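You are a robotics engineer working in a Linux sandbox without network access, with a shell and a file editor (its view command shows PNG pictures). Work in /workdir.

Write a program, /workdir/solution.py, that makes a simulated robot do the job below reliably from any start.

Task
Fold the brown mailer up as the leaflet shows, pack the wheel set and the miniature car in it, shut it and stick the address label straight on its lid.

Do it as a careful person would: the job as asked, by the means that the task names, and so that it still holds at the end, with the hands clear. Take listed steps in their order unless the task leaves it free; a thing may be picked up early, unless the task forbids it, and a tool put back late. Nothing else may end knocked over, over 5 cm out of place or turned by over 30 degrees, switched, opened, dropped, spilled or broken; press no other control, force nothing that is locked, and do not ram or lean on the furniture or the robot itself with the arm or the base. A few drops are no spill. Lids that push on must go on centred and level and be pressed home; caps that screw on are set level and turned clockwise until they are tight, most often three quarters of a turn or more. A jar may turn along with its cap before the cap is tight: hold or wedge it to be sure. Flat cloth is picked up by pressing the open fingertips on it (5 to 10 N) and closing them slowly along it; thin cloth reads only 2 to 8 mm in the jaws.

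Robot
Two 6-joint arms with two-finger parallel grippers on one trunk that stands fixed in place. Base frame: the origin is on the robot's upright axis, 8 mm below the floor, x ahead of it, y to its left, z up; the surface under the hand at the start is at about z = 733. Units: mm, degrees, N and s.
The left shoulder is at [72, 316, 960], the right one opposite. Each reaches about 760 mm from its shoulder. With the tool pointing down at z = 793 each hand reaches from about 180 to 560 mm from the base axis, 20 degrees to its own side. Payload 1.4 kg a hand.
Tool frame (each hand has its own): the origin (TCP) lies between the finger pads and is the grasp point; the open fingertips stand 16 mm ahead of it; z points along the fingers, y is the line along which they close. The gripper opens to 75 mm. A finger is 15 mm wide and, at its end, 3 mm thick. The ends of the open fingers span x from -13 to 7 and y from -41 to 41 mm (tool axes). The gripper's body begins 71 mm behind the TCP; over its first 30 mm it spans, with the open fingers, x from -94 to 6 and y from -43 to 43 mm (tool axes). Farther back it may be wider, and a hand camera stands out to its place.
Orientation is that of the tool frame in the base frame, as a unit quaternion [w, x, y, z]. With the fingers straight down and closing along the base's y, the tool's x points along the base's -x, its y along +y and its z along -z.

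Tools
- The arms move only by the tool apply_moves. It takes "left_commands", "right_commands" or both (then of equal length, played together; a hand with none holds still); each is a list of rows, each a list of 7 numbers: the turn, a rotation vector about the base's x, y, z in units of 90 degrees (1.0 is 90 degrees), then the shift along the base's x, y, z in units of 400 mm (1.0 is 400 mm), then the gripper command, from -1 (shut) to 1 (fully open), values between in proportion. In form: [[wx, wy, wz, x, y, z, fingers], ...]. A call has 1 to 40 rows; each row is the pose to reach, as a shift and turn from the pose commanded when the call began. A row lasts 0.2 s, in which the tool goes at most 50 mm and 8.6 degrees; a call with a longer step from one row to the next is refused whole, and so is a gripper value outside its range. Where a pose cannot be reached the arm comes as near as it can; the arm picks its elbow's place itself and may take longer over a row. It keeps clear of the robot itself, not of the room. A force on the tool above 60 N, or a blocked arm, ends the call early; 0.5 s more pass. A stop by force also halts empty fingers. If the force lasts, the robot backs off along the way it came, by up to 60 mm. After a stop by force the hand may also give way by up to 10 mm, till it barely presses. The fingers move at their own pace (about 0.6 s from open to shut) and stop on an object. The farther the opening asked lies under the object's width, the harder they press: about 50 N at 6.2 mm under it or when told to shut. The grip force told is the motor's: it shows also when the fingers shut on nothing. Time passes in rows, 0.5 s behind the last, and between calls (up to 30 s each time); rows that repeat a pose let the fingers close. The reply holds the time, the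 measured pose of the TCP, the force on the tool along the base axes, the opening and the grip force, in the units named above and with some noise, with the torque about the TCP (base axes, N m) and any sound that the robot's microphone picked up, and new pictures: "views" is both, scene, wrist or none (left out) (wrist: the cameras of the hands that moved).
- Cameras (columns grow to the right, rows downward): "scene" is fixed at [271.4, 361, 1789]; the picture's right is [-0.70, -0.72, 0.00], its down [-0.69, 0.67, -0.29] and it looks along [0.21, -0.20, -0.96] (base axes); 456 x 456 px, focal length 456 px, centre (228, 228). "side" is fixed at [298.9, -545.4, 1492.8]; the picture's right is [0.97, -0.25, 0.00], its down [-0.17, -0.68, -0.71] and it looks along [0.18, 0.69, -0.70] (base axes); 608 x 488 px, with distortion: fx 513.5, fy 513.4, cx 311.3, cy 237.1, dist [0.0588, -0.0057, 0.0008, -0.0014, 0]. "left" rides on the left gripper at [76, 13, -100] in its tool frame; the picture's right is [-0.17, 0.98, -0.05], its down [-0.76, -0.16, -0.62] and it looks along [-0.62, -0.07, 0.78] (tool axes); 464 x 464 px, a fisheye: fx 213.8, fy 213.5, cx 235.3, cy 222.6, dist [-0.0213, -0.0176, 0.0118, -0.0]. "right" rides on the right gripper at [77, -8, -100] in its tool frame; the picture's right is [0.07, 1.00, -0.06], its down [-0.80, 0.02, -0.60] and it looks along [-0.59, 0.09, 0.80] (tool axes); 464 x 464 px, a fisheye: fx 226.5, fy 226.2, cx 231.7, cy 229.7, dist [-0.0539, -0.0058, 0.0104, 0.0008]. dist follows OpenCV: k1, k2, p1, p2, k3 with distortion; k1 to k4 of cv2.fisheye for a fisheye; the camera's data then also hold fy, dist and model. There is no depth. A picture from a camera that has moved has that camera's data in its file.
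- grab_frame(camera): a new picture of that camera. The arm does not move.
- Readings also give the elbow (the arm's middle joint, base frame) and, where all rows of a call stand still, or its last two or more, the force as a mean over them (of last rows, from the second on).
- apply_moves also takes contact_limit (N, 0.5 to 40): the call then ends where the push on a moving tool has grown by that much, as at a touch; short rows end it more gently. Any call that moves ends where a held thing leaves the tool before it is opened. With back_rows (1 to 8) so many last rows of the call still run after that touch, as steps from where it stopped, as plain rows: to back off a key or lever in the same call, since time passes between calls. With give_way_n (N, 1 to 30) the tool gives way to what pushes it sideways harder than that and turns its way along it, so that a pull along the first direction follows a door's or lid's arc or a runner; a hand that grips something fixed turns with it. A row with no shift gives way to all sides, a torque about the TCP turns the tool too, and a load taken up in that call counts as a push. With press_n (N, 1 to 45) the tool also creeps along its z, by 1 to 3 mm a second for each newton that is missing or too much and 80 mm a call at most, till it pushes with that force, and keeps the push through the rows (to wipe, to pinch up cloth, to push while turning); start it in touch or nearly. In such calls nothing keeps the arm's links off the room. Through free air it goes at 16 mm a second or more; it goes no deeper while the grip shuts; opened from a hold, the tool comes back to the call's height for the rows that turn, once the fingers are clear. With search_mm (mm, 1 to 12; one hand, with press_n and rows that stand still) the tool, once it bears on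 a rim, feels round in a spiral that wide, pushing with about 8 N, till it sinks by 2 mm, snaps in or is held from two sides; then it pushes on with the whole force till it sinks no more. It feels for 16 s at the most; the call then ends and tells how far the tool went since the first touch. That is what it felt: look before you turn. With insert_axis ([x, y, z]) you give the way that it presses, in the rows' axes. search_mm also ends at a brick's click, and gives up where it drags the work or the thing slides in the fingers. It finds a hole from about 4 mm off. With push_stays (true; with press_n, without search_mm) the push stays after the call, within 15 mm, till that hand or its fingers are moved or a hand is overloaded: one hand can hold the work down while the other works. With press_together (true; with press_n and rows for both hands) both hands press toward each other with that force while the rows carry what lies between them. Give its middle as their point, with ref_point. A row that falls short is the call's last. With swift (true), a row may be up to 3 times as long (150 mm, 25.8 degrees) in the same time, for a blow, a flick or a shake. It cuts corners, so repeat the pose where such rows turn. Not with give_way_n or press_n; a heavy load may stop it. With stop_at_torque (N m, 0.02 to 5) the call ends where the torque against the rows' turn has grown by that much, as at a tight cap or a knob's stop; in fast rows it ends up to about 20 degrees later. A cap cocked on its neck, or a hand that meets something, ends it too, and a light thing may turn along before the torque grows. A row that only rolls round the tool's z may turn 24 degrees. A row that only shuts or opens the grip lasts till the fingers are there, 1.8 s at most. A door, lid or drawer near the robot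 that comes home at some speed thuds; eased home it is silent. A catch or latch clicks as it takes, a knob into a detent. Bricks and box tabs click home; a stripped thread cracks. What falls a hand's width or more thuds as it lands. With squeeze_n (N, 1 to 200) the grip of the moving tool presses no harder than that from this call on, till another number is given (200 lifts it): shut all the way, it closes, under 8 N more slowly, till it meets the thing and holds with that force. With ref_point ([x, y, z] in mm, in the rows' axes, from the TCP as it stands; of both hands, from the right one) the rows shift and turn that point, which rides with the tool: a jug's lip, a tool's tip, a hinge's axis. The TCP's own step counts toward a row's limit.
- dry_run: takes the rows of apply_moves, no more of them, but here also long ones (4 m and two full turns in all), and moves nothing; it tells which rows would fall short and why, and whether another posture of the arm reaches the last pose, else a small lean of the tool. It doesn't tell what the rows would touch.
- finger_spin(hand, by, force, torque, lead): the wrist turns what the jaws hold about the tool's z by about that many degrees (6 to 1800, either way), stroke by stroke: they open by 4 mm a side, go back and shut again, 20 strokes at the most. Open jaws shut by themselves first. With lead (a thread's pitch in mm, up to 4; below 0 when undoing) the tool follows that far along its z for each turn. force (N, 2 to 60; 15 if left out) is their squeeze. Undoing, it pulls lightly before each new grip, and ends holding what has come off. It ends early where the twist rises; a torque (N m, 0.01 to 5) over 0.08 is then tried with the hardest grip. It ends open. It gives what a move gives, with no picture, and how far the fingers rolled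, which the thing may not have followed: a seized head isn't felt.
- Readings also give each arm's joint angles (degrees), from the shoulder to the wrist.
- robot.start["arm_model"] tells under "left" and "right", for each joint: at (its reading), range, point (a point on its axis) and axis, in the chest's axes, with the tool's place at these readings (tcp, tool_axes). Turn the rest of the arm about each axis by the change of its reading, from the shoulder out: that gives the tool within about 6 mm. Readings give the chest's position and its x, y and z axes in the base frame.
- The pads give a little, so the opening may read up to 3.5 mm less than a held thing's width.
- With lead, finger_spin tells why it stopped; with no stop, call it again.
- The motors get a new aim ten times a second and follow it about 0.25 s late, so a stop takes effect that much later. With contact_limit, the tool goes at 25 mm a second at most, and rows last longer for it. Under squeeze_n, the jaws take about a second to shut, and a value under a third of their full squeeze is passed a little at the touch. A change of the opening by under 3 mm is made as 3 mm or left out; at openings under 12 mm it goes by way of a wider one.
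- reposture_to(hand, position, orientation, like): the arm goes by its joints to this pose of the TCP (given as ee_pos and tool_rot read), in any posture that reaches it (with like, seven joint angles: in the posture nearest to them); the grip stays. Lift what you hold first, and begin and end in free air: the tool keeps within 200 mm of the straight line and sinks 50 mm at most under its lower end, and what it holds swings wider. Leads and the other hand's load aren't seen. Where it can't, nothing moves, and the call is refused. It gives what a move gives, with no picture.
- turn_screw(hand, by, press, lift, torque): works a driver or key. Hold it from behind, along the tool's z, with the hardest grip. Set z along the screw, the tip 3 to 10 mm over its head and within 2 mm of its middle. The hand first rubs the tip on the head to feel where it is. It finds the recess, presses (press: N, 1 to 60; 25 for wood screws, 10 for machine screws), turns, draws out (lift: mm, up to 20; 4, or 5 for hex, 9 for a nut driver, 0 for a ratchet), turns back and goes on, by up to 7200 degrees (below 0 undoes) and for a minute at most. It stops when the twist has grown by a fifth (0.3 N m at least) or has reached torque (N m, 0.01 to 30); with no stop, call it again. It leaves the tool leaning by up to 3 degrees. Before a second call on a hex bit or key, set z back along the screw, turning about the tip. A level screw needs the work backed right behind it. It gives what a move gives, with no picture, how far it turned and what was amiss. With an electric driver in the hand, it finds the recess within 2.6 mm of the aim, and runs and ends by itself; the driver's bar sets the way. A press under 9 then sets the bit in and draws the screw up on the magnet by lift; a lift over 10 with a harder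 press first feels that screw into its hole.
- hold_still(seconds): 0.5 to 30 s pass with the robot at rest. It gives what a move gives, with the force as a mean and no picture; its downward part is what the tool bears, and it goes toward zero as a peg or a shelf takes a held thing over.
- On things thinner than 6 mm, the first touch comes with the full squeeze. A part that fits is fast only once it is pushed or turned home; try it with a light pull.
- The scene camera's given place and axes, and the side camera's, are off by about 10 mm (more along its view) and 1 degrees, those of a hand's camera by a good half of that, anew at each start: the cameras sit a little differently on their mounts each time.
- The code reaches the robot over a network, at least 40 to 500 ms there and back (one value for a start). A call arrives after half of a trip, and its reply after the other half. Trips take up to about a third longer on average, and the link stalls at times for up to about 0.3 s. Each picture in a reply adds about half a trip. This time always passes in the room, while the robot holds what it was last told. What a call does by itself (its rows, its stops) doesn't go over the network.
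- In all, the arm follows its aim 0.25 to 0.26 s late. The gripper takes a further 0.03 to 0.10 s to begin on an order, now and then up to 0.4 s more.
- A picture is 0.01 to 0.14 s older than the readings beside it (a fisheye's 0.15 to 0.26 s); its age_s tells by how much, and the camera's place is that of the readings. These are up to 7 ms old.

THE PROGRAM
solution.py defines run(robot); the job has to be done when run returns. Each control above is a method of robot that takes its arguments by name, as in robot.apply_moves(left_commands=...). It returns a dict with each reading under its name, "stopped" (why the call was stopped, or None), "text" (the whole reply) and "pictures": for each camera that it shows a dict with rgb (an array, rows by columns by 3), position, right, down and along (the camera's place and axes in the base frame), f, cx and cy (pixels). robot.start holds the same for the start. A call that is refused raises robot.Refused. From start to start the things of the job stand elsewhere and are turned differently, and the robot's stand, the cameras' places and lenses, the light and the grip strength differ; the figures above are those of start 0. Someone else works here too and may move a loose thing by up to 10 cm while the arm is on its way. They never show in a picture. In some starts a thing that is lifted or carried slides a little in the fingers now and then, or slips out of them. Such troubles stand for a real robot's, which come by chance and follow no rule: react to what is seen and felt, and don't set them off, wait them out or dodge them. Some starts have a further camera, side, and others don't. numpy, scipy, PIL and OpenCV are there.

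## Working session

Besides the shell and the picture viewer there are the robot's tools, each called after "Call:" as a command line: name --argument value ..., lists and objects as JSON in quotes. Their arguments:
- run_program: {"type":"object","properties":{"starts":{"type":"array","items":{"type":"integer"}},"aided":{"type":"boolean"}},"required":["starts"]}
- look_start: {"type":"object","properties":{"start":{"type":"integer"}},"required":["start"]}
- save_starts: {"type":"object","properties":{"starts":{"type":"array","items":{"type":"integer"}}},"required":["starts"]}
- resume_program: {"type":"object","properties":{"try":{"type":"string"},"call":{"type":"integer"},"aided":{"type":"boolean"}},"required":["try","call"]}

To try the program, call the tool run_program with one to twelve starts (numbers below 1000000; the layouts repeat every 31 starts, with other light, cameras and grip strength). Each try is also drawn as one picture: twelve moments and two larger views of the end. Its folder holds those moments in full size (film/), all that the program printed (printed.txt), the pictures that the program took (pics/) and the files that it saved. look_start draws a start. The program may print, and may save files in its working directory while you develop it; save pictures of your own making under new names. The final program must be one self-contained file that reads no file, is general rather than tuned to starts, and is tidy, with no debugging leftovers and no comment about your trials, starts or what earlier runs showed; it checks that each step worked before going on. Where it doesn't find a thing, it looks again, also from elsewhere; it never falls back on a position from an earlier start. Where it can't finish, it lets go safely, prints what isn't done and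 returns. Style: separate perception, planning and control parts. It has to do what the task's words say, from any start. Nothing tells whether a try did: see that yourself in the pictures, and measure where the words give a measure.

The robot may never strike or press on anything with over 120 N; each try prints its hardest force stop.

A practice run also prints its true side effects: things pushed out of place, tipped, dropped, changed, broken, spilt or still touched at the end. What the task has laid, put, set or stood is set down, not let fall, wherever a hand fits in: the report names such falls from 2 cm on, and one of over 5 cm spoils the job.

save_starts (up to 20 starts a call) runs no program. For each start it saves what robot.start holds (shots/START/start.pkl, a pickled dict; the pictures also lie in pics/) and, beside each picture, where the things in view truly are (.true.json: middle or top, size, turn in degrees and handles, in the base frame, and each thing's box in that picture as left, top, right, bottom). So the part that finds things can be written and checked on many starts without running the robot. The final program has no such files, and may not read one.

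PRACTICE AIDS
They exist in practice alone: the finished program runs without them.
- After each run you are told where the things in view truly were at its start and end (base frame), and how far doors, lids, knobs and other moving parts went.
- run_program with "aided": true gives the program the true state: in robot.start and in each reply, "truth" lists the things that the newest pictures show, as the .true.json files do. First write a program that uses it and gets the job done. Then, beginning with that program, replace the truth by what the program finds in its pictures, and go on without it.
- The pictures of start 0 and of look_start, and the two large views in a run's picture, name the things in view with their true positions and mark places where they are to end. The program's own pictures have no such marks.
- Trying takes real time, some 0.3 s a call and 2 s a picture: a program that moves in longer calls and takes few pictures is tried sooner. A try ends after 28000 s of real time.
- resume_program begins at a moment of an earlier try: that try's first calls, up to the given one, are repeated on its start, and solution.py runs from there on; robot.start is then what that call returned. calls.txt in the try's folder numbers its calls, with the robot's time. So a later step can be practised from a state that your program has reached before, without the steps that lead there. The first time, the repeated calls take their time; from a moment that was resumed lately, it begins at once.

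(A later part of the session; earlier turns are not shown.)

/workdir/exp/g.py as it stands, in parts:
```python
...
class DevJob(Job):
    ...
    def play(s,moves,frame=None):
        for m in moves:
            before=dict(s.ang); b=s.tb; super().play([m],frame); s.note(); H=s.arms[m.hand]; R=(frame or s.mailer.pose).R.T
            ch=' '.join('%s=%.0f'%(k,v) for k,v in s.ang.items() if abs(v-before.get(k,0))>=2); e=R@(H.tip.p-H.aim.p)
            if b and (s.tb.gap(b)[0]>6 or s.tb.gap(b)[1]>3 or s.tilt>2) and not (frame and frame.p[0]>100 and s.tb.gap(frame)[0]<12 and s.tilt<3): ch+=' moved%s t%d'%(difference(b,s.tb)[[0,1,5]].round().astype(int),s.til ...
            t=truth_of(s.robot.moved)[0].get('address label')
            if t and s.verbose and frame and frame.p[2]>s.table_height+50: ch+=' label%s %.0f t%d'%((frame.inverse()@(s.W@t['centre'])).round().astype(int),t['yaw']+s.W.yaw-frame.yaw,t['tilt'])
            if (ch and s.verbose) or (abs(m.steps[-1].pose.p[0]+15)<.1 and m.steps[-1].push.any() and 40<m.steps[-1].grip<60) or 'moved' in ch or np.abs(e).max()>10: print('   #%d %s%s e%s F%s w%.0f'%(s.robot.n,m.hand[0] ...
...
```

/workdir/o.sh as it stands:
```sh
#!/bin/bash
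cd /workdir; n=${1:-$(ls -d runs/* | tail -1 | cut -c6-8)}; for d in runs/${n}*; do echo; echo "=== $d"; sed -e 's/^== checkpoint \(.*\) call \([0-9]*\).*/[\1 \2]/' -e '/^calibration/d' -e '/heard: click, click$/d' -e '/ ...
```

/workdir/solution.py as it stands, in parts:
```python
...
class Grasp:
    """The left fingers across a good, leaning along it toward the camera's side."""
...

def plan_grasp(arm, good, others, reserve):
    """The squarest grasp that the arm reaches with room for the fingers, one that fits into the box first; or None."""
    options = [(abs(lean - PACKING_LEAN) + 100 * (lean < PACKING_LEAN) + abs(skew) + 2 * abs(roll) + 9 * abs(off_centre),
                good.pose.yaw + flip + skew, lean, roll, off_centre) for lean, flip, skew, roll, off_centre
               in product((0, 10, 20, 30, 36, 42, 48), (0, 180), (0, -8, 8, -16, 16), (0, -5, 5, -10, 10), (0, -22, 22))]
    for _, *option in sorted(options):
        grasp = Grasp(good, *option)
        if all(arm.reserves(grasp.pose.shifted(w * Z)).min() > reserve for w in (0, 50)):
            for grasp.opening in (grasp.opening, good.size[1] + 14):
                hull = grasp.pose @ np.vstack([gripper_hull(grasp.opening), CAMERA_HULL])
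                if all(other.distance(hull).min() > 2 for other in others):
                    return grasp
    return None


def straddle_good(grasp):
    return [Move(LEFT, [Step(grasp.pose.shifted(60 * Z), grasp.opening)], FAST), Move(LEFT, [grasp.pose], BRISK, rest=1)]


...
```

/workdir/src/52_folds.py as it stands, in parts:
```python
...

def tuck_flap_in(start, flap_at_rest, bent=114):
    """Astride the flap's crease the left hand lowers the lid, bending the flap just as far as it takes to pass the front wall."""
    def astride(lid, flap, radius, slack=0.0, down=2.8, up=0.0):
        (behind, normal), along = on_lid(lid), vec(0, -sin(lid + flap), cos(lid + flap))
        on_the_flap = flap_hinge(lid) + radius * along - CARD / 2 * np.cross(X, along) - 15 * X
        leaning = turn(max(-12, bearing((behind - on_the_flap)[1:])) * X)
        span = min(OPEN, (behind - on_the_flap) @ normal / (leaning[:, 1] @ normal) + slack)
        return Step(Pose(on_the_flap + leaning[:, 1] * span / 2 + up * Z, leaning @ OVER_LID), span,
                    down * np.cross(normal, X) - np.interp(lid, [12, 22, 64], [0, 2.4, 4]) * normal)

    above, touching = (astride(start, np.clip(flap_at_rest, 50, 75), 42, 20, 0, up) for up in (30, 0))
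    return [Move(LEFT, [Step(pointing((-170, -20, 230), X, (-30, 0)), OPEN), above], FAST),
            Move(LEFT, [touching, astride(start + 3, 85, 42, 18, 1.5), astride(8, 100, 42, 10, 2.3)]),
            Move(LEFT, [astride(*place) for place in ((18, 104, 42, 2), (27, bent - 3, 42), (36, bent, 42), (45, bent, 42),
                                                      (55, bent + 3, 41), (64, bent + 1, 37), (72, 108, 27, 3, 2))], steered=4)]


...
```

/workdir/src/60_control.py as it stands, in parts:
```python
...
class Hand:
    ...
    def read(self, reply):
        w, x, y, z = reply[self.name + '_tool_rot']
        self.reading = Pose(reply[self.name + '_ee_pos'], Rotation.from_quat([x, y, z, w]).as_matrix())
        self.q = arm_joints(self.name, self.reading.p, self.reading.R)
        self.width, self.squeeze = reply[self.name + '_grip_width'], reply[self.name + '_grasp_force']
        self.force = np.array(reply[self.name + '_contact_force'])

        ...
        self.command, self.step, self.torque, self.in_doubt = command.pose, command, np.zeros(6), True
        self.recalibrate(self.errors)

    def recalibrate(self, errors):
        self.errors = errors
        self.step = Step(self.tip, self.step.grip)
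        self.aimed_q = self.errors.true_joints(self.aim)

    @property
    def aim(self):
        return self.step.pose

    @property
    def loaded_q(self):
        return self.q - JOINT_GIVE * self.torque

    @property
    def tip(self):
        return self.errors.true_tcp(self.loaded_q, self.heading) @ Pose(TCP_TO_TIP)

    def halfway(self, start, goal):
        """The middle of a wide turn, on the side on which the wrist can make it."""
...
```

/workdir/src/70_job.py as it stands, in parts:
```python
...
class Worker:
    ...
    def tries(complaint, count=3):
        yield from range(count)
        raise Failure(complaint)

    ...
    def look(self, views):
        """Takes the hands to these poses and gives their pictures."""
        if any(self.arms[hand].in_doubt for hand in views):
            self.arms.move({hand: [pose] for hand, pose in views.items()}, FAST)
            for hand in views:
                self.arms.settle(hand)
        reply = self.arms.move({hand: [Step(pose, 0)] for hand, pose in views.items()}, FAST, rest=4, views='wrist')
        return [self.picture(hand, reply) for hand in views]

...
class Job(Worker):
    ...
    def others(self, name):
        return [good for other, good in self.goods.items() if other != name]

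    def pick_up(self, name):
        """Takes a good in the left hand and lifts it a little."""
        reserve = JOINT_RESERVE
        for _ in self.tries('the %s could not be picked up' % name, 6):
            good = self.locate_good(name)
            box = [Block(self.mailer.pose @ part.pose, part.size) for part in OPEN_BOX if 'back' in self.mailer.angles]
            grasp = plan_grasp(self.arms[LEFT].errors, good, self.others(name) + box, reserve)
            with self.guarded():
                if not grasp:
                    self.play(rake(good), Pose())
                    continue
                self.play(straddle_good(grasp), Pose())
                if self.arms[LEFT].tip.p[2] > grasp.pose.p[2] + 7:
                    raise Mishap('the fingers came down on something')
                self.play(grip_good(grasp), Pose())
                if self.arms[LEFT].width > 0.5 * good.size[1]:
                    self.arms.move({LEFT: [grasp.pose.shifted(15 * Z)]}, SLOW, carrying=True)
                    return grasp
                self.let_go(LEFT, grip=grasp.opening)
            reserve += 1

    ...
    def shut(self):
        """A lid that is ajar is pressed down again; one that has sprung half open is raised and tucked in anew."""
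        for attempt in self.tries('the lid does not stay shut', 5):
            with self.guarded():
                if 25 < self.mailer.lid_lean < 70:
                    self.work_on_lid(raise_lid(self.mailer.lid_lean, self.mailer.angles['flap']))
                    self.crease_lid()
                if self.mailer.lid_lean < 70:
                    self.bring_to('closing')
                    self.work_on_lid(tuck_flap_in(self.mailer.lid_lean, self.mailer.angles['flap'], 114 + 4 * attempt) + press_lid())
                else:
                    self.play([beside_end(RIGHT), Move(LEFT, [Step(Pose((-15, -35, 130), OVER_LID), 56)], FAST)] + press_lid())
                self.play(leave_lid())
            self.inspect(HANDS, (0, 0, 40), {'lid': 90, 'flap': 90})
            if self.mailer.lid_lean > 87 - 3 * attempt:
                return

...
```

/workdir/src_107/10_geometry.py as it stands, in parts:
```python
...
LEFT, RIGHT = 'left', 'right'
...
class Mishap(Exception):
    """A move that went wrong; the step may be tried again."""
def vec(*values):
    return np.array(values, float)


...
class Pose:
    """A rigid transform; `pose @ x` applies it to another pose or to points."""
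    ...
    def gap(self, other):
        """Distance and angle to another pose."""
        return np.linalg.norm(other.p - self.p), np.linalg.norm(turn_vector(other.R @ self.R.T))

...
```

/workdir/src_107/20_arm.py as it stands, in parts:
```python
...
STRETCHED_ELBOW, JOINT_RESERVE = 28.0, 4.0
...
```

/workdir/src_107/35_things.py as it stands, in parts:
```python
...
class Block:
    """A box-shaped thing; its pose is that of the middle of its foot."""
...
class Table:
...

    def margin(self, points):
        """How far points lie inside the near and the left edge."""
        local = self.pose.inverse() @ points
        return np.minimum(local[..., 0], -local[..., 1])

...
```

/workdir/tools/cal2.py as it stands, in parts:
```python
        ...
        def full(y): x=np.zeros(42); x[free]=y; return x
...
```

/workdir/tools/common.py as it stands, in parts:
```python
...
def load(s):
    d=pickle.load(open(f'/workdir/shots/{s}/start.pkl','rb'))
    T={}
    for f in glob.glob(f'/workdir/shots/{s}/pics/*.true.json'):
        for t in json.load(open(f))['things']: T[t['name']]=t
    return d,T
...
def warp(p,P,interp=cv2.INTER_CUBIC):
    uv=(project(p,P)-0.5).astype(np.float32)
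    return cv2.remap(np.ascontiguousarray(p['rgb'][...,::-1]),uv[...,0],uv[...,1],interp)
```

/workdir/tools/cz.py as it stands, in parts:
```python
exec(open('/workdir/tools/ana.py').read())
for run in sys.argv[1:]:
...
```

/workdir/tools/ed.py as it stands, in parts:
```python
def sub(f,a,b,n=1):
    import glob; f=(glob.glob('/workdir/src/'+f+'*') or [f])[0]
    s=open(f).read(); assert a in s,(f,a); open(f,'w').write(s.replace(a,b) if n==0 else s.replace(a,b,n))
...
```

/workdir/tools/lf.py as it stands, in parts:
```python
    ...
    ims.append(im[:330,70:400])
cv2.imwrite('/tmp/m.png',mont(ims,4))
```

```bash
cd /workdir && ls shots | tr '\n' ' '; cat tools/common.py; python3 - <<'E'
import json,glob
f=sorted(glob.glob('/workdir/shots/3/pics/*.true.json') or glob.glob('/workdir/shots/3/*.true.json'))
print(f)
for x in f:
    d=json.load(open(x))
    if 'scene' in x:
        for t in (d if isinstance(d,list) else d.get('things',d)):
            print(json.dumps(t)[:260])
E
```

```text
0 1 10 11 12 13 14 15 16 17 18 19 2 20 21 22 23 24 25 26 27 28 29 3 30 31 32 33 34 35 36 37 38 39 4 5 6 7 8 9 import json,glob,pickle,numpy as np,cv2
def load(s):
    d=pickle.load(open(f'/workdir/shots/{s}/start.pkl','rb'))
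    T={}
    for f in glob.glob(f'/workdir/shots/{s}/pics/*.true.json'):
        for t in json.load(open(f))['things']: T[t['name']]=t
    return d,T
def project(p,P):
    P=np.asarray(P,float); sh=P.shape[:-1]
    Q=(P.reshape(-1,3)-np.array(p['position']))@np.array([p['right'],p['down'],p['along']]).T
    x,y,z=Q.T
    m=p.get('model'); f=p['f']; fy=p.get('fy',f)
    if m=='fisheye':
        r=np.hypot(x,y)+1e-9; th=np.arctan2(r,z); k=p['dist']
        td=th*(1+k[0]*th**2+k[1]*th**4+k[2]*th**6+k[3]*th**8)
        u,v=x/r*td,y/r*td
    else:
        u,v=x/z,y/z
        if m=='radial':
            k1,k2,p1,p2,k3=p['dist']; r2=u*u+v*v; g=1+k1*r2+k2*r2**2+k3*r2**3
            u,v=u*g+2*p1*u*v+p2*(r2+2*u*u),v*g+p1*(r2+2*v*v)+2*p2*u*v
    return np.stack([u*f+p['cx'],v*fy+p['cy']],-1).reshape(sh+(2,))
def warp(p,P,interp=cv2.INTER_CUBIC):
    uv=(project(p,P)-0.5).astype(np.float32)
    return cv2.remap(np.ascontiguousarray(p['rgb'][...,::-1]),uv[...,0],uv[...,1],interp)
['/workdir/shots/3/pics/000_left.true.json', '/workdir/shots/3/pics/000_right.true.json', '/workdir/shots/3/pics/000_scene.true.json', '/workdir/shots/3/pics/000_side.true.json']
{"name": "brown mailer", "centre": [505.0, -25.0, 730.0], "size": [176.0, 107.0, 3.0], "yaw": 13.0, "tilt": 0, "foot_top_z": [729.0, 732.0], "box": [193, 202, 243, 271]}
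{"name": "wheel set", "centre": [537.0, 382.0, 737.0], "size": [66.0, 43.0, 18.0], "yaw": -73.0, "tilt": 0, "foot_top_z": [729.0, 746.0], "box": [351, 242, 380, 264]}
{"name": "brown mailer inside", "top": [504.0, -21.0, 732.0], "size": [132.0, 80.0], "yaw": 13.0}
{"name": "miniature car", "centre": [674.0, 226.0, 738.0], "size": [71.0, 30.0, 19.0], "yaw": -24.0, "tilt": 0, "foot_top_z": [729.0, 748.0], "box": [298, 286, 318, 316]}
{"name": "address label", "centre": [567.0, -339.0, 804.0], "size": [54.0, 80.0, 0.0], "yaw": -70.0, "tilt": 0, "foot_top_z": [803.0, 805.0], "box": [81, 233, 108, 268]}
{"name": "brown mailer left inner wall", "centre": [321.0, -69.0, 730.0], "handles": [[298.0, -74.0, 730.0]], "moves": "turns", "axis": [-0.23, 0.97, 0.0], "pivot": [351.0, -62.0, 730.0], "now": -0.0, "shut_open": [90.0, 0.0], "box": [189, 159, 224, 186]}
{"name": "brown mailer left wall top", "centre": [354.0, -61.0, 730.0], "moves": "turns", "axis": [-0.23, 0.97, 0.0], "pivot": [357.0, -60.0, 730.0], "now": -0.0, "shut_open": [90.0, 0.0], "box": [190, 179, 225, 188]}
{"name": "brown mailer left outer wall", "centre": [388.0, -53.0, 730.0], "moves": "turns", "axis": [-0.23, 0.97, 0.0], "pivot": [419.0, -46.0, 730.0], "now": -0.0, "shut_open": [90.0, 0.0], "box": [189, 181, 230, 209]}
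{"name": "brown mailer left front ear", "centre": [418.0, -132.0, 730.0], "handles": [[400.0, -132.0, 730.0]], "moves": "turns", "axis": [-0.23, 0.97, 0.0], "pivot": [442.0, -128.0, 730.0], "now": -0.0, "shut_open": [90.0, 0.0], "box": [171, 194, 192, 214]}
{"name": "brown mailer left back ear", "centre": [380.0, 31.0, 730.0], "handles": [[363.0, 23.0, 730.0]], "moves": "turns", "axis": [-0.23, 0.97, 0.0], "pivot": [402.0, 39.0, 730.0], "now": 0.0, "shut_open": [90.0, 0.0], "box": [229, 184, 251, 203]}
{"name": "brown mailer left lid wing", "centre": [368.0, 116.0, 730.0], "handles": [[344.0, 121.0, 730.0]], "moves": "turns", "axis": [-0.23, 0.97, 0.0], "pivot": [391.0, 119.0, 730.0], "now": 0.0, "shut_open": [90.0, 0.0], "box": [254, 179, 286, 202]}
{"name": "brown mailer tuck flap", "centre": [448.0, 216.0, 730.0], "handles": [[443.0, 236.0, 730.0]], "moves": "turns", "axis": [0.97, 0.23, 0.0], "pivot": [454.0, 189.0, 730.0], "now": -0.0, "shut_open": [90.0, 0.0], "box": [289, 194, 319, 246]}
{"name": "brown mailer front wall", "centre": [524.0, -108.0, 730.0], "moves": "turns", "axis": [-0.97, -0.23, 0.0], "pivot": [517.0, -77.0, 730.0], "now": 0.0, "shut_open": [90.0, 0.0], "box": [171, 210, 204, 274]}
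{"name": "brown mailer lid", "centre": [466.0, 139.0, 730.0], "moves": "turns", "axis": [0.97, 0.23, 0.0], "pivot": [478.0, 88.0, 730.0], "now": -0.0, "shut_open": [90.0, 0.0], "box": [253, 195, 301, 255]}
{"name": "brown mailer back wall", "centre": [485.0, 58.0, 730.0], "moves": "turns", "axis": [0.97, 0.23, 0.0], "pivot": [492.0, 27.0, 730.0], "now": -0.0, "shut_open": [90.0, 0.0], "box": [230, 199, 265, 262]}
{"name": "brown mailer right lid wing", "centre": [563.0, 162.0, 730.0], "handles": [[583.0, 177.0, 730.0]], "moves": "turns", "axis": [0.23, -0.97, 0.0], "pivot": [541.0, 155.0, 730.0], "now": 0.0, "shut_open": [90.0, 0.0], "box": [265, 249, 298, 271]}
```

```bash
cd /workdir && cat > /tmp/a.py <<'E'
exec(open('/workdir/tools/common.py').read())
import sys
sys.path.insert(0,'/workdir/tools')
ims=[]
for s in range(0,31):
    d,T=load(s)
    p=d['pictures']['scene']
    z=T['brown mailer']['foot_top_z'][0]
    xs=np.arange(950,100,-3.5); ys=np.arange(900,50,-3.5)
    G=np.stack(np.meshgrid(xs,ys,indexing='ij')+[np.full((len(xs),len(ys)),z)],-1) if isinstance(np.meshgrid(xs,ys),list) else np.stack([*np.meshgrid(xs,ys,indexing='ij'),np.full((len(xs),len(ys)),z)],-1)
    im=warp(p,G).copy()
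    cv2.putText(im,str(s),(4,16),0,0.6,(0,0,255),2)
    ims.append(im)
    if s==3: print([k for k in T if 'mailer' not in k])
ims+= [ims[0]*0]*(35-len(ims))
cv2.imwrite('/tmp/m.png',np.vstack([np.hstack(ims[i:i+7]) for i in range(0,35,7)]))
E
python3 /tmp/a.py
```

```text
['wheel set', 'miniature car', 'address label']
```

View /tmp/m.png

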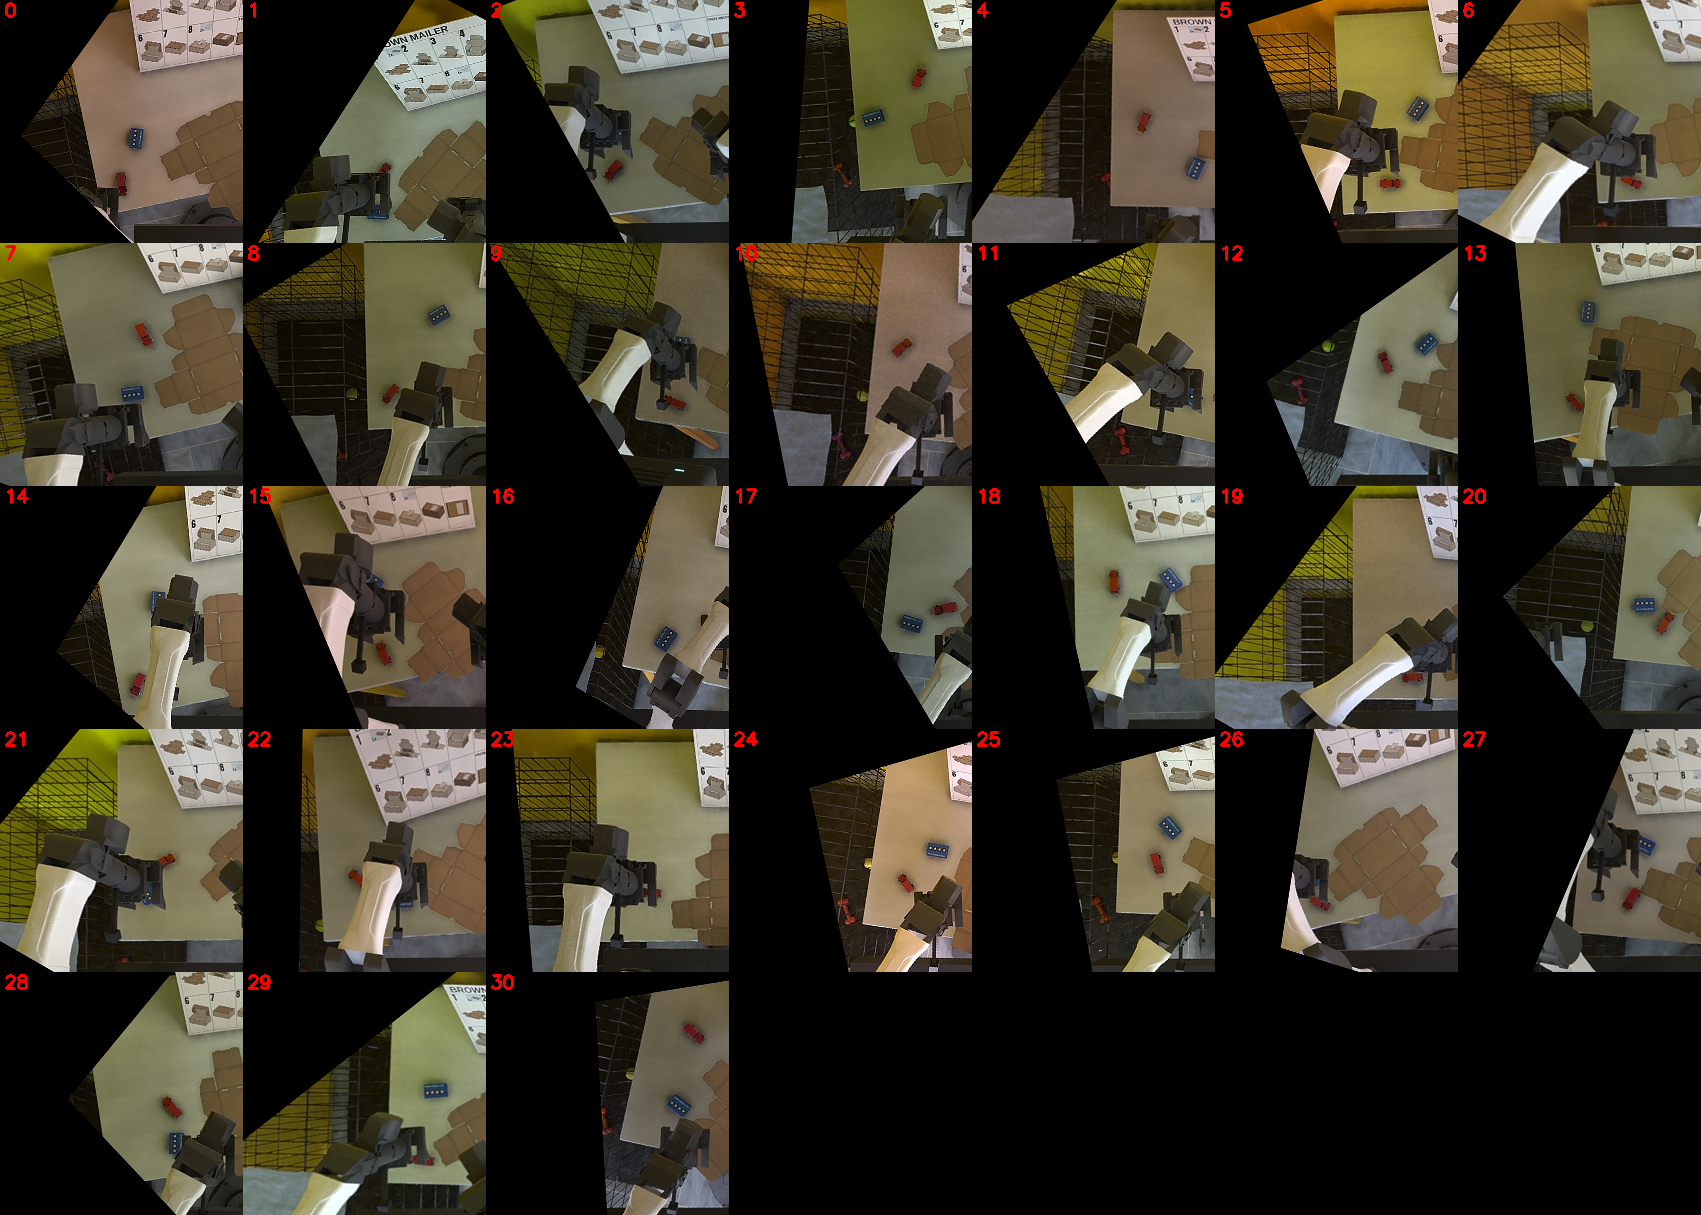

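```bash
cd /workdir && cp -r src src_114 && cat > /tmp/e.py <<'E'
exec(open('/workdir/tools/ed.py').read())
sub('35_','''    def margin(self, points):''','''    @property
    def crate(self):
        """The wire crate beyond the left edge stands higher than the table."""
        return Block(self.pose @ Pose((0, 345, 0)), (2000, 600, 90))

    def margin(self, points):''')
sub('54_','''def plan_grasp(arm, good, others, reserve):
    """The squarest grasp that the arm reaches with room for the fingers, one that fits into the box first; or None."""''','''def plan_grasp(arm, good, others, reserve, blocked):
    """The squarest grasp with reach and room that is unlike the blocked ones, one that fits into the box first; or None."""''')
sub('54_','''        grasp = Grasp(good, *option)
        if all(''','''        grasp = Grasp(good, *option)
        if any(np.all(grasp.pose.gap(pose) < vec(12, 15)) for pose in blocked):
            continue
        if all(''')
sub('70_','''        reserve = JOINT_RESERVE
''','''        reserve, blocked = JOINT_RESERVE, []
''')
sub('70_','''self.others(name) + box, reserve)''','''self.others(name) + box + [self.table.crate], reserve, blocked)''')
sub('70_','''                self.play(straddle_good(grasp), Pose())
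                if self.arms[LEFT].tip.p[2] > grasp.pose.p[2] + 7:
                    raise Mishap('the fingers came down on something')
''','''                blocked.append(grasp.pose)
                self.play(straddle_good(grasp), Pose())
                if self.arms[LEFT].tip.p[2] > grasp.pose.p[2] + 7:
                    raise Mishap('the hand came down on something')
                blocked.pop()
''')
sub('70_',"self.tries('the %s could not be picked up' % name, 6)","self.tries('the %s could not be picked up' % name, 8)")
sub('70_','114 + 4 * attempt','119 + 2 * attempt')
sub('52_','bent=114','bent=119')
E
python3 /tmp/e.py && ./mk.sh exp/g.py && grep -n "def set_front_wall" -A26 src/52_folds.py && cat src/60_control.py
```

```text
110:def set_front_wall(effort):
111-    """The wall is raised at its near end, where the leaning hand has room, and bent over beyond the hand that holds the floor."""
112-    outside = [pointing((-70, -HALF_DEPTH - out, w), NEAR_END, (0, -45)) for out, w in ((78, 40), (73, 4), (58, 4))]
113-    up = [on_long_wall(-1, -70, *place) for place in ((20, 54, 55), (35, 50, 60), (50, 48, 55), (62, 48, 48), (74, 49, 43))]
114-    sweep = ((78, 50, 42, 0.5), (90, 51, 40), (103, 51, 40), (116, 50, 40), (128, 48, 40), (140, 46, 40))
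115-    return [Move(RIGHT, [Step(outside[0], 0)], FAST), Move(RIGHT, outside[1:] + up[:3]), Move(RIGHT, up[3:], firm=True),
116-            Move(RIGHT, [on_long_wall(-1, u, 74, 50, 42, 0.4) for u in (-70, 42)]),
117-            *overfold(RIGHT, 42, sweep, effort), beside_long_wall(RIGHT)]
118-
119-
120-def grip_front_wall(hand, u=45, w=36, lean=25, force=10):
121-    """The hand comes in from the front, leaning out of the way of a flap that overhangs the box."""
122-    end = END[hand]
123-
124-    def at(aside, v, up, forward):
125-        return pointing((end * (u + aside), v, w + up), (end, 0), (end * lean, forward))
126-
127-    tip = at(0, -HALF_DEPTH, 0, 2)
128-    return [Move(hand, [Step(at(60, -100, 70, -20), 40), at(5, -62, 48, -22)], FAST), Move(hand, [at(0, -50, 2, -18), tip], BRISK),
129-            Move(hand, [Step(tip, 0)], rest=3, squeeze_n=FULL_SQUEEZE), Move(hand, [Step(tip, 0, -force * Z)])]
130-
131-
132-def grip_end_wall(hand):
133-    tip = pointing((85 * END[hand], -5, 35), NEAR_SIDE, (0, -25))
134-    return [Move(hand, [Step(tip.shifted((0, -15, 55)), 36)], FAST), Move(hand, [tip], BRISK),
135-            Move(hand, [Step(tip, 0)], rest=3, squeeze_n=25), Move(hand, [Step(tip, 0, -12 * Z)])]
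136-


# =====================================================================================================
# Control
# =====================================================================================================

ROW_TIME, MAX_ROWS, ROW_LIMITS = 0.2, 40, vec(49, 8.2)


class Hand:
    """One arm: what it was told and what it reads. Poses are those of the point between the fingertips."""

    def __init__(self, name, reply):
        self.name = name
        self.errors = ArmErrors(name)
        self.heading, self.torque = np.zeros(6), np.zeros(6)
        self.read(reply)
        self.halt(Step(self.reading, min(self.width, OPEN)))
        self.in_doubt = False

    def read(self, reply):
        w, x, y, z = reply[self.name + '_tool_rot']
        self.reading = Pose(reply[self.name + '_ee_pos'], Rotation.from_quat([x, y, z, w]).as_matrix())
        self.q = arm_joints(self.name, self.reading.p, self.reading.R)
        self.width, self.squeeze = reply[self.name + '_grip_width'], reply[self.name + '_grasp_force']
        self.force = np.array(reply[self.name + '_contact_force'])

    def halt(self, command):
        """A path has ended early, at this command; the next one begins where the fingers are."""
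        self.command, self.step, self.torque, self.in_doubt = command.pose, command, np.zeros(6), True
        self.recalibrate(self.errors)

    def recalibrate(self, errors):
        self.errors = errors
        self.step = Step(self.tip, self.step.grip)
        self.aimed_q = self.errors.true_joints(self.aim)

    @property
    def aim(self):
        return self.step.pose

    @property
    def loaded_q(self):
        return self.q - JOINT_GIVE * self.torque

    @property
    def tip(self):
        return self.errors.true_tcp(self.loaded_q, self.heading) @ Pose(TCP_TO_TIP)

    def halfway(self, start, goal):
        """The middle of a wide turn, on the side on which the wrist can make it."""
        step = start.toward(goal, 0.5)
        q = sum(self.errors.true_joints(self.errors.within_reach(end.pose)) for end in (start, goal)) / 2
        return Step(Pose(step.pose.p, arm_chain(self.name, q)[0].R), step.grip)

    def command_for(self, step, brief=False):
        """The TCP pose to ask for: each joint is led by its friction and by the torque that the push needs.

        The push is eased where the motors would be overtaxed or the pose that is asked for would lie in the robot's body.
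        """
        q = self.errors.true_joints(self.errors.within_reach(step.pose))
        self.heading, self.aimed_q = np.clip(self.heading + (q - self.aimed_q) / 0.4, -1, 1), q
        torque = push_torques(self.name, q, step.pose @ step.contact, step.push)
        q = q - self.errors.joint_errors(gravity_torques(self.name, q), self.heading) + JOINT_FRICTION * self.heading
        for share in np.linspace(1, 0, 21) / max(np.max(np.abs(torque) / (BRIEF_STRENGTH if brief else LASTING_STRENGTH)), 1):
            self.step, self.torque = step, share * torque
            self.command = arm_chain(self.name, q + self.torque * (JOINT_GIVE + 1 / JOINT_STIFFNESS))[0]
            bearable = brief or np.linalg.norm(self.command.p - step.pose @ -TCP_TO_TIP) < LASTING_LEAD
            if not torque.any() or (bearable and reserves(self.name, self.command.p, self.command.R)[-1] > 0.6):
                break
        return Step(self.command, step.grip)


class Arms:
    """Plays fingertip paths on one or both arms."""

    def __init__(self, robot):
        self.robot, self.sounds = robot, ''
        self.hands = {name: Hand(name, robot.start) for name in HANDS}

    def __getitem__(self, name):
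        return self.hands[name]

    def move(self, paths, speed=BRISK, rest=0, snap=False, brief=False, **options):
        """paths: for each hand a list of steps or poses; the lists are played in step."""
        for name in paths if snap else ():
            last = self[name].step
            self[name].step = Step(last.pose, paths[name][0].grip, last.push, last.contact)
        origin = {name: Step(hand.command, hand.step.grip) for name, hand in self.hands.items()}
        try:
            goals = [{name: self[name].command_for(steps[name], brief) for name in paths} for steps in self.sample(paths, speed, rest)]
            return self.follow(origin, goals, **options)
        except (self.robot.Refused, Mishap) as error:
            for name, hand in self.hands.items():
                hand.halt(origin[name])
            raise Mishap(str(error))

    def push_through(self, name, steps):
        """Creases differ in stiffness, so the push is matched to how far the fingers stay behind or run ahead."""
        extra = 0.0
        for step in steps:
            for _ in range(3):
                if 'short by' in self.move({name: [Step(step.pose, step.grip, step.push + extra * unit(step.push))]}, SLOW)['text']:
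                    break
                lag = (step.pose.p - self[name].tip.p) @ unit(step.push)
                extra = np.clip(extra + 0.2 * lag, -1, 9)
                if lag < 5:
                    break

    def steer_through(self, name, steps, checked):
        lead = np.zeros(3)
        for stretch in [[step] for step in steps[:checked]] + [steps[checked:]]:
            self.move({name: [Step(step.pose.shifted(lead), step.grip, step.push) for step in stretch]}, BRISK)
            lead = np.clip(lead + 0.8 * (stretch[-1].pose.p - self[name].tip.p), -15, 15)

    def follow(self, origin, goals, views=None, carrying=False, **options):
        """Plays commands call by call and keeps `origin` at the last one that the robot took.

        The path goes on after a row that falls a little short, and after card has slipped through the fingers.
        """
        setbacks = 0
        while goals:
            goals = self.within_limits(origin, goals)
            pictures = {'views': views} if views and len(goals) <= MAX_ROWS else {}
            reply = self.robot.apply_moves(**self.rows(origin, goals[:MAX_ROWS]), **options, **pictures)
            self.take(reply)
            stopped, short = reply['stopped'], re.search(r'(\w+) hand out of reach.*short by ([\d.]+)', reply['text'])
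            early = re.search(r'row (\d+)', stopped or short[0]) if stopped or short else None
            done = min(int(early[1]) if early else MAX_ROWS, len(goals))
            before = ([dict(origin)] + goals)[done - 1]
            origin.update(goals[done - 1])
            goals = [{**origin, **goal} for goal in goals[done - 1:]] if stopped else goals[done:]
            setbacks += bool(early)
            if stopped:
                origin.update({name: Step(self[name].reading, step.grip) for name, step in origin.items()})
                if carrying or 'left the tool' not in stopped or setbacks > 12:
                    raise Mishap(stopped)
            elif short:
                name, missing = short[1], float(short[2])
                origin[name] = origin[name].toward(before[name], missing / max(origin[name].pose.gap(before[name].pose)[0], missing, 1))
                self[name].in_doubt = True
                if missing > 20 or setbacks > 12:
                    raise Mishap(short[0])
        return reply

    def can_reach(self, name, pose):
        """Whether a hand gets there past the robot's body and the other arm."""
        hand = copy(self[name])
        origin = {name: Step(hand.command, hand.step.grip)}
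        with suppress(self.robot.Refused, Mishap):
            return 'short by' not in self.robot.dry_run(**self.rows(origin, [{name: hand.command_for(Step(pose, 0))}]))['text']
        return False

    @staticmethod
    def within_limits(origin, goals):
        rows = [origin]
        for goal in goals:
            last = rows[-1]
            count = 1 + int(max(max(np.divide(last[name].pose.gap(goal[name].pose), ROW_LIMITS)) for name in goal))
            rows += [{name: last[name].toward(goal[name], k / count) for name in goal} for k in range(1, count + 1)]
        return rows[1:]

    def sample(self, paths, speed, rest):
        now = {name: self[name].step for name in paths}
        rows = []
        for index in range(max(map(len, paths.values()))):
            goal = dict(now)
            for name, path in paths.items():
                if index < len(path):
                    step = path[index] if isinstance(path[index], Step) else Step(path[index])
                    goal[name] = Step(step.pose, now[name].grip if step.grip is None else step.grip, step.push, step.contact)
            if max(now[name].pose.gap(goal[name].pose)[1] for name in paths) > 100:
                halfway = {name: self[name].halfway(now[name], goal[name]) for name in paths}
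                rows += self.stretch(now, halfway, speed)
                now = halfway
            rows += self.stretch(now, goal, speed)
            now = goal
        return rows + rows[-1:] * rest

    @staticmethod
    def stretch(start, goal, speed):
        limits = (speed * ROW_TIME, min(7.0, speed * ROW_TIME * 0.6), 5.0)
        sizes = [(*start[name].pose.gap(goal[name].pose), np.linalg.norm(goal[name].push - start[name].push)) for name in goal]
        count = max(1, int(np.ceil(np.divide(sizes, limits).max() - 1e-6)))
        return [{name: start[name].toward(goal[name], k / count) for name in goal} for k in range(1, count + 1)]

    @staticmethod
    def rows(origin, commands):
        def row(start, step):
            return np.r_[turn_vector(step.pose.R @ start.R.T) / 90, (step.pose.p - start.p) / 400,
                         np.clip(2 * step.grip / OPEN - 1, -1, 1)].tolist()

        return {name + '_commands': [row(origin[name].pose, steps[name]) for steps in commands] for name in commands[0]}

    def take(self, reply):
        self.sounds += ''.join(re.findall('heard.*', reply['text']))
        for hand in self.hands.values():
            hand.read(reply)
            hand.in_doubt |= bool(reply['stopped'])

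    def settle(self, name):
        """After a stop the commanded pose is known only roughly; in free air it can be set anew."""
        hand = self[name]
        if hand.in_doubt:
            x, y, z, w = Rotation.from_matrix(hand.command.R).as_quat()
            with suppress(self.robot.Refused):
                reply = self.robot.reposture_to(hand=name, position=hand.command.p.tolist(), orientation=[w, x, y, z])
                hand.in_doubt = False
                self.take(reply)
```

Call:
resume_program --try "114_start96" --call 283 --aided true

```text
start 96: the program ran to its end; ended at 1261 s after 189 calls; force stops 0; side effects: none; picture: runs/115_start96/film.png
truly, at the start (base frame, mm): brown mailer middle [505.0, -25.0, 730.0], turned 13.0 degrees; wheel set middle [537.0, 382.0, 737.0], turned -73.0 degrees; brown mailer inside top [504.0, -21.0, 732.0], turned 13.0 degrees; miniature car middle [674.0, 226.0, 738.0], turned -24.0 degrees; address label middle [567.0, -339.0, 804.0], turned -70.0 degrees; brown mailer left inner wall middle [321.0, -69.0, 730.0], turned to -0.0 degrees (shut 90.0, open 0.0); brown mailer left wall top middle [354.0, -61.0, 730.0], turned to -0.0 degrees (shut 90.0, open 0.0); brown mailer left outer wall middle [388.0, -53.0, 730.0], turned to -0.0 degrees (shut 90.0, open 0.0); brown mailer left front ear middle [418.0, -132.0, 730.0], turned to -0.0 degrees (shut 90.0, open 0.0); brown mailer left lid wing middle [368.0, 116.0, 730.0], turned to 0.0 degrees (shut 90.0, open 0.0); brown mailer left back ear middle [380.0, 31.0, 730.0], turned to 0.0 degrees (shut 90.0, open 0.0); brown mailer tuck flap middle [448.0, 216.0, 730.0], turned to -0.0 degrees (shut 90.0, open 0.0); brown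 mailer front wall middle [524.0, -108.0, 730.0], turned to 0.0 degrees (shut 90.0, open 0.0); brown mailer lid middle [466.0, 139.0, 730.0], turned to -0.0 degrees (shut 90.0, open 0.0); brown mailer back wall middle [485.0, 58.0, 730.0], turned to -0.0 degrees (shut 90.0, open 0.0); brown mailer right lid wing middle [563.0, 162.0, 730.0], turned to 0.0 degrees (shut 90.0, open 0.0)
truly, at the end (base frame, mm): brown mailer middle [419.0, 92.0, 730.0], turned -91.0 degrees; wheel set middle [410.0, 72.0, 740.0], turned 179.0 degrees; brown mailer inside top [423.0, 92.0, 732.0], turned -91.0 degrees; miniature car middle [424.0, 128.0, 741.0], turned -1.0 degrees; address label middle [416.0, 93.0, 793.0], turned -91.0 degrees; crate cover middle [63.0, 792.0, 807.0], its own corners [[-166.0, 468.0, 809.0], [331.0, 516.0, 808.0], [292.0, 1114.0, 808.0], [-206.0, 1066.0, 808.0]], 100% lying open; lemon jelly jar middle [486.0, -707.0, 761.0], turned -54.0 degrees; brown mailer left wall top middle [420.0, 177.0, 793.0], turned to 89.1 degrees (shut 90.0, open 0.0); brown mailer left front ear middle [390.0, 178.0, 761.0], turned to 89.5 degrees (shut 90.0, open 0.0); brown mailer left outer wall middle [420.0, 181.0, 762.0], turned to 89.6 degrees (shut 90.0, open 0.0); brown mailer left inner wall middle [420.0, 173.0, 762.0], turned to 90.2 degrees (shut 90.0, open 0.0); brown mailer left lid wing middle [421.0, 167.0, 768.0], turned to 94.1 degrees (shut 90.0, open 0.0)
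truly, parts that move: brown mailer left inner wall turns from 90 (shut) to 0 (open) degrees: -0 at the start, -0.5 to 135.4 on the way, 90.2 at the end; brown mailer left wall top turns from 90 (shut) to 0 (open) degrees: -0 at the start, -0 to 91.6 on the way, 89.1 at the end; brown mailer left outer wall turns from 90 (shut) to 0 (open) degrees: -0 at the start, -0.1 to 90.6 on the way, 89.6 at the end; brown mailer left front ear turns from 90 (shut) to 0 (open) degrees: -0 at the start, -73.6 to 172 on the way, 89.5 at the end; brown mailer left lid wing turns from 90 (shut) to 0 (open) degrees: 0 at the start, -5 to 161.6 on the way, 94.1 at the end; brown mailer left back ear turns from 90 (shut) to 0 (open) degrees: 0 at the start, -51.9 to 167.3 on the way, 89.5 at the end; brown mailer tuck flap turns from 90 (shut) to 0 (open) degrees: -0 at the start, -55.6 to 116.3 on the way, 88.2 at the end; brown mailer front wall turns from 90 (shut) to 0 (open) degrees: 0 at the start, 0 to 159.7 on the way, 89.3 at the end
```

```bash
cd /workdir; ./o.sh 115
```

```text
=== runs/115_start96
resumed roll_right_wall 114_start96 0.20
[pack 319][crease_lid 372]
 #389 l[-15 26 150] e[-1 -2 -2] F[0 -1 -2] w55 flap=103 lid=7
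 #394 l[-15 -23 77] e[-5 -11 -4] F[1 4 -5] w48 lid=77
[shut 404]
label r [1.1 0. -1.1] 1.00
label r [-1.9 0.8 1.1] 0.71
label l [2.6 -3.3 -0.8] 0.90
[stick_label 422]
label l [-0.4 -1.9 0. ] 1.00
[smooth_label 466]
```

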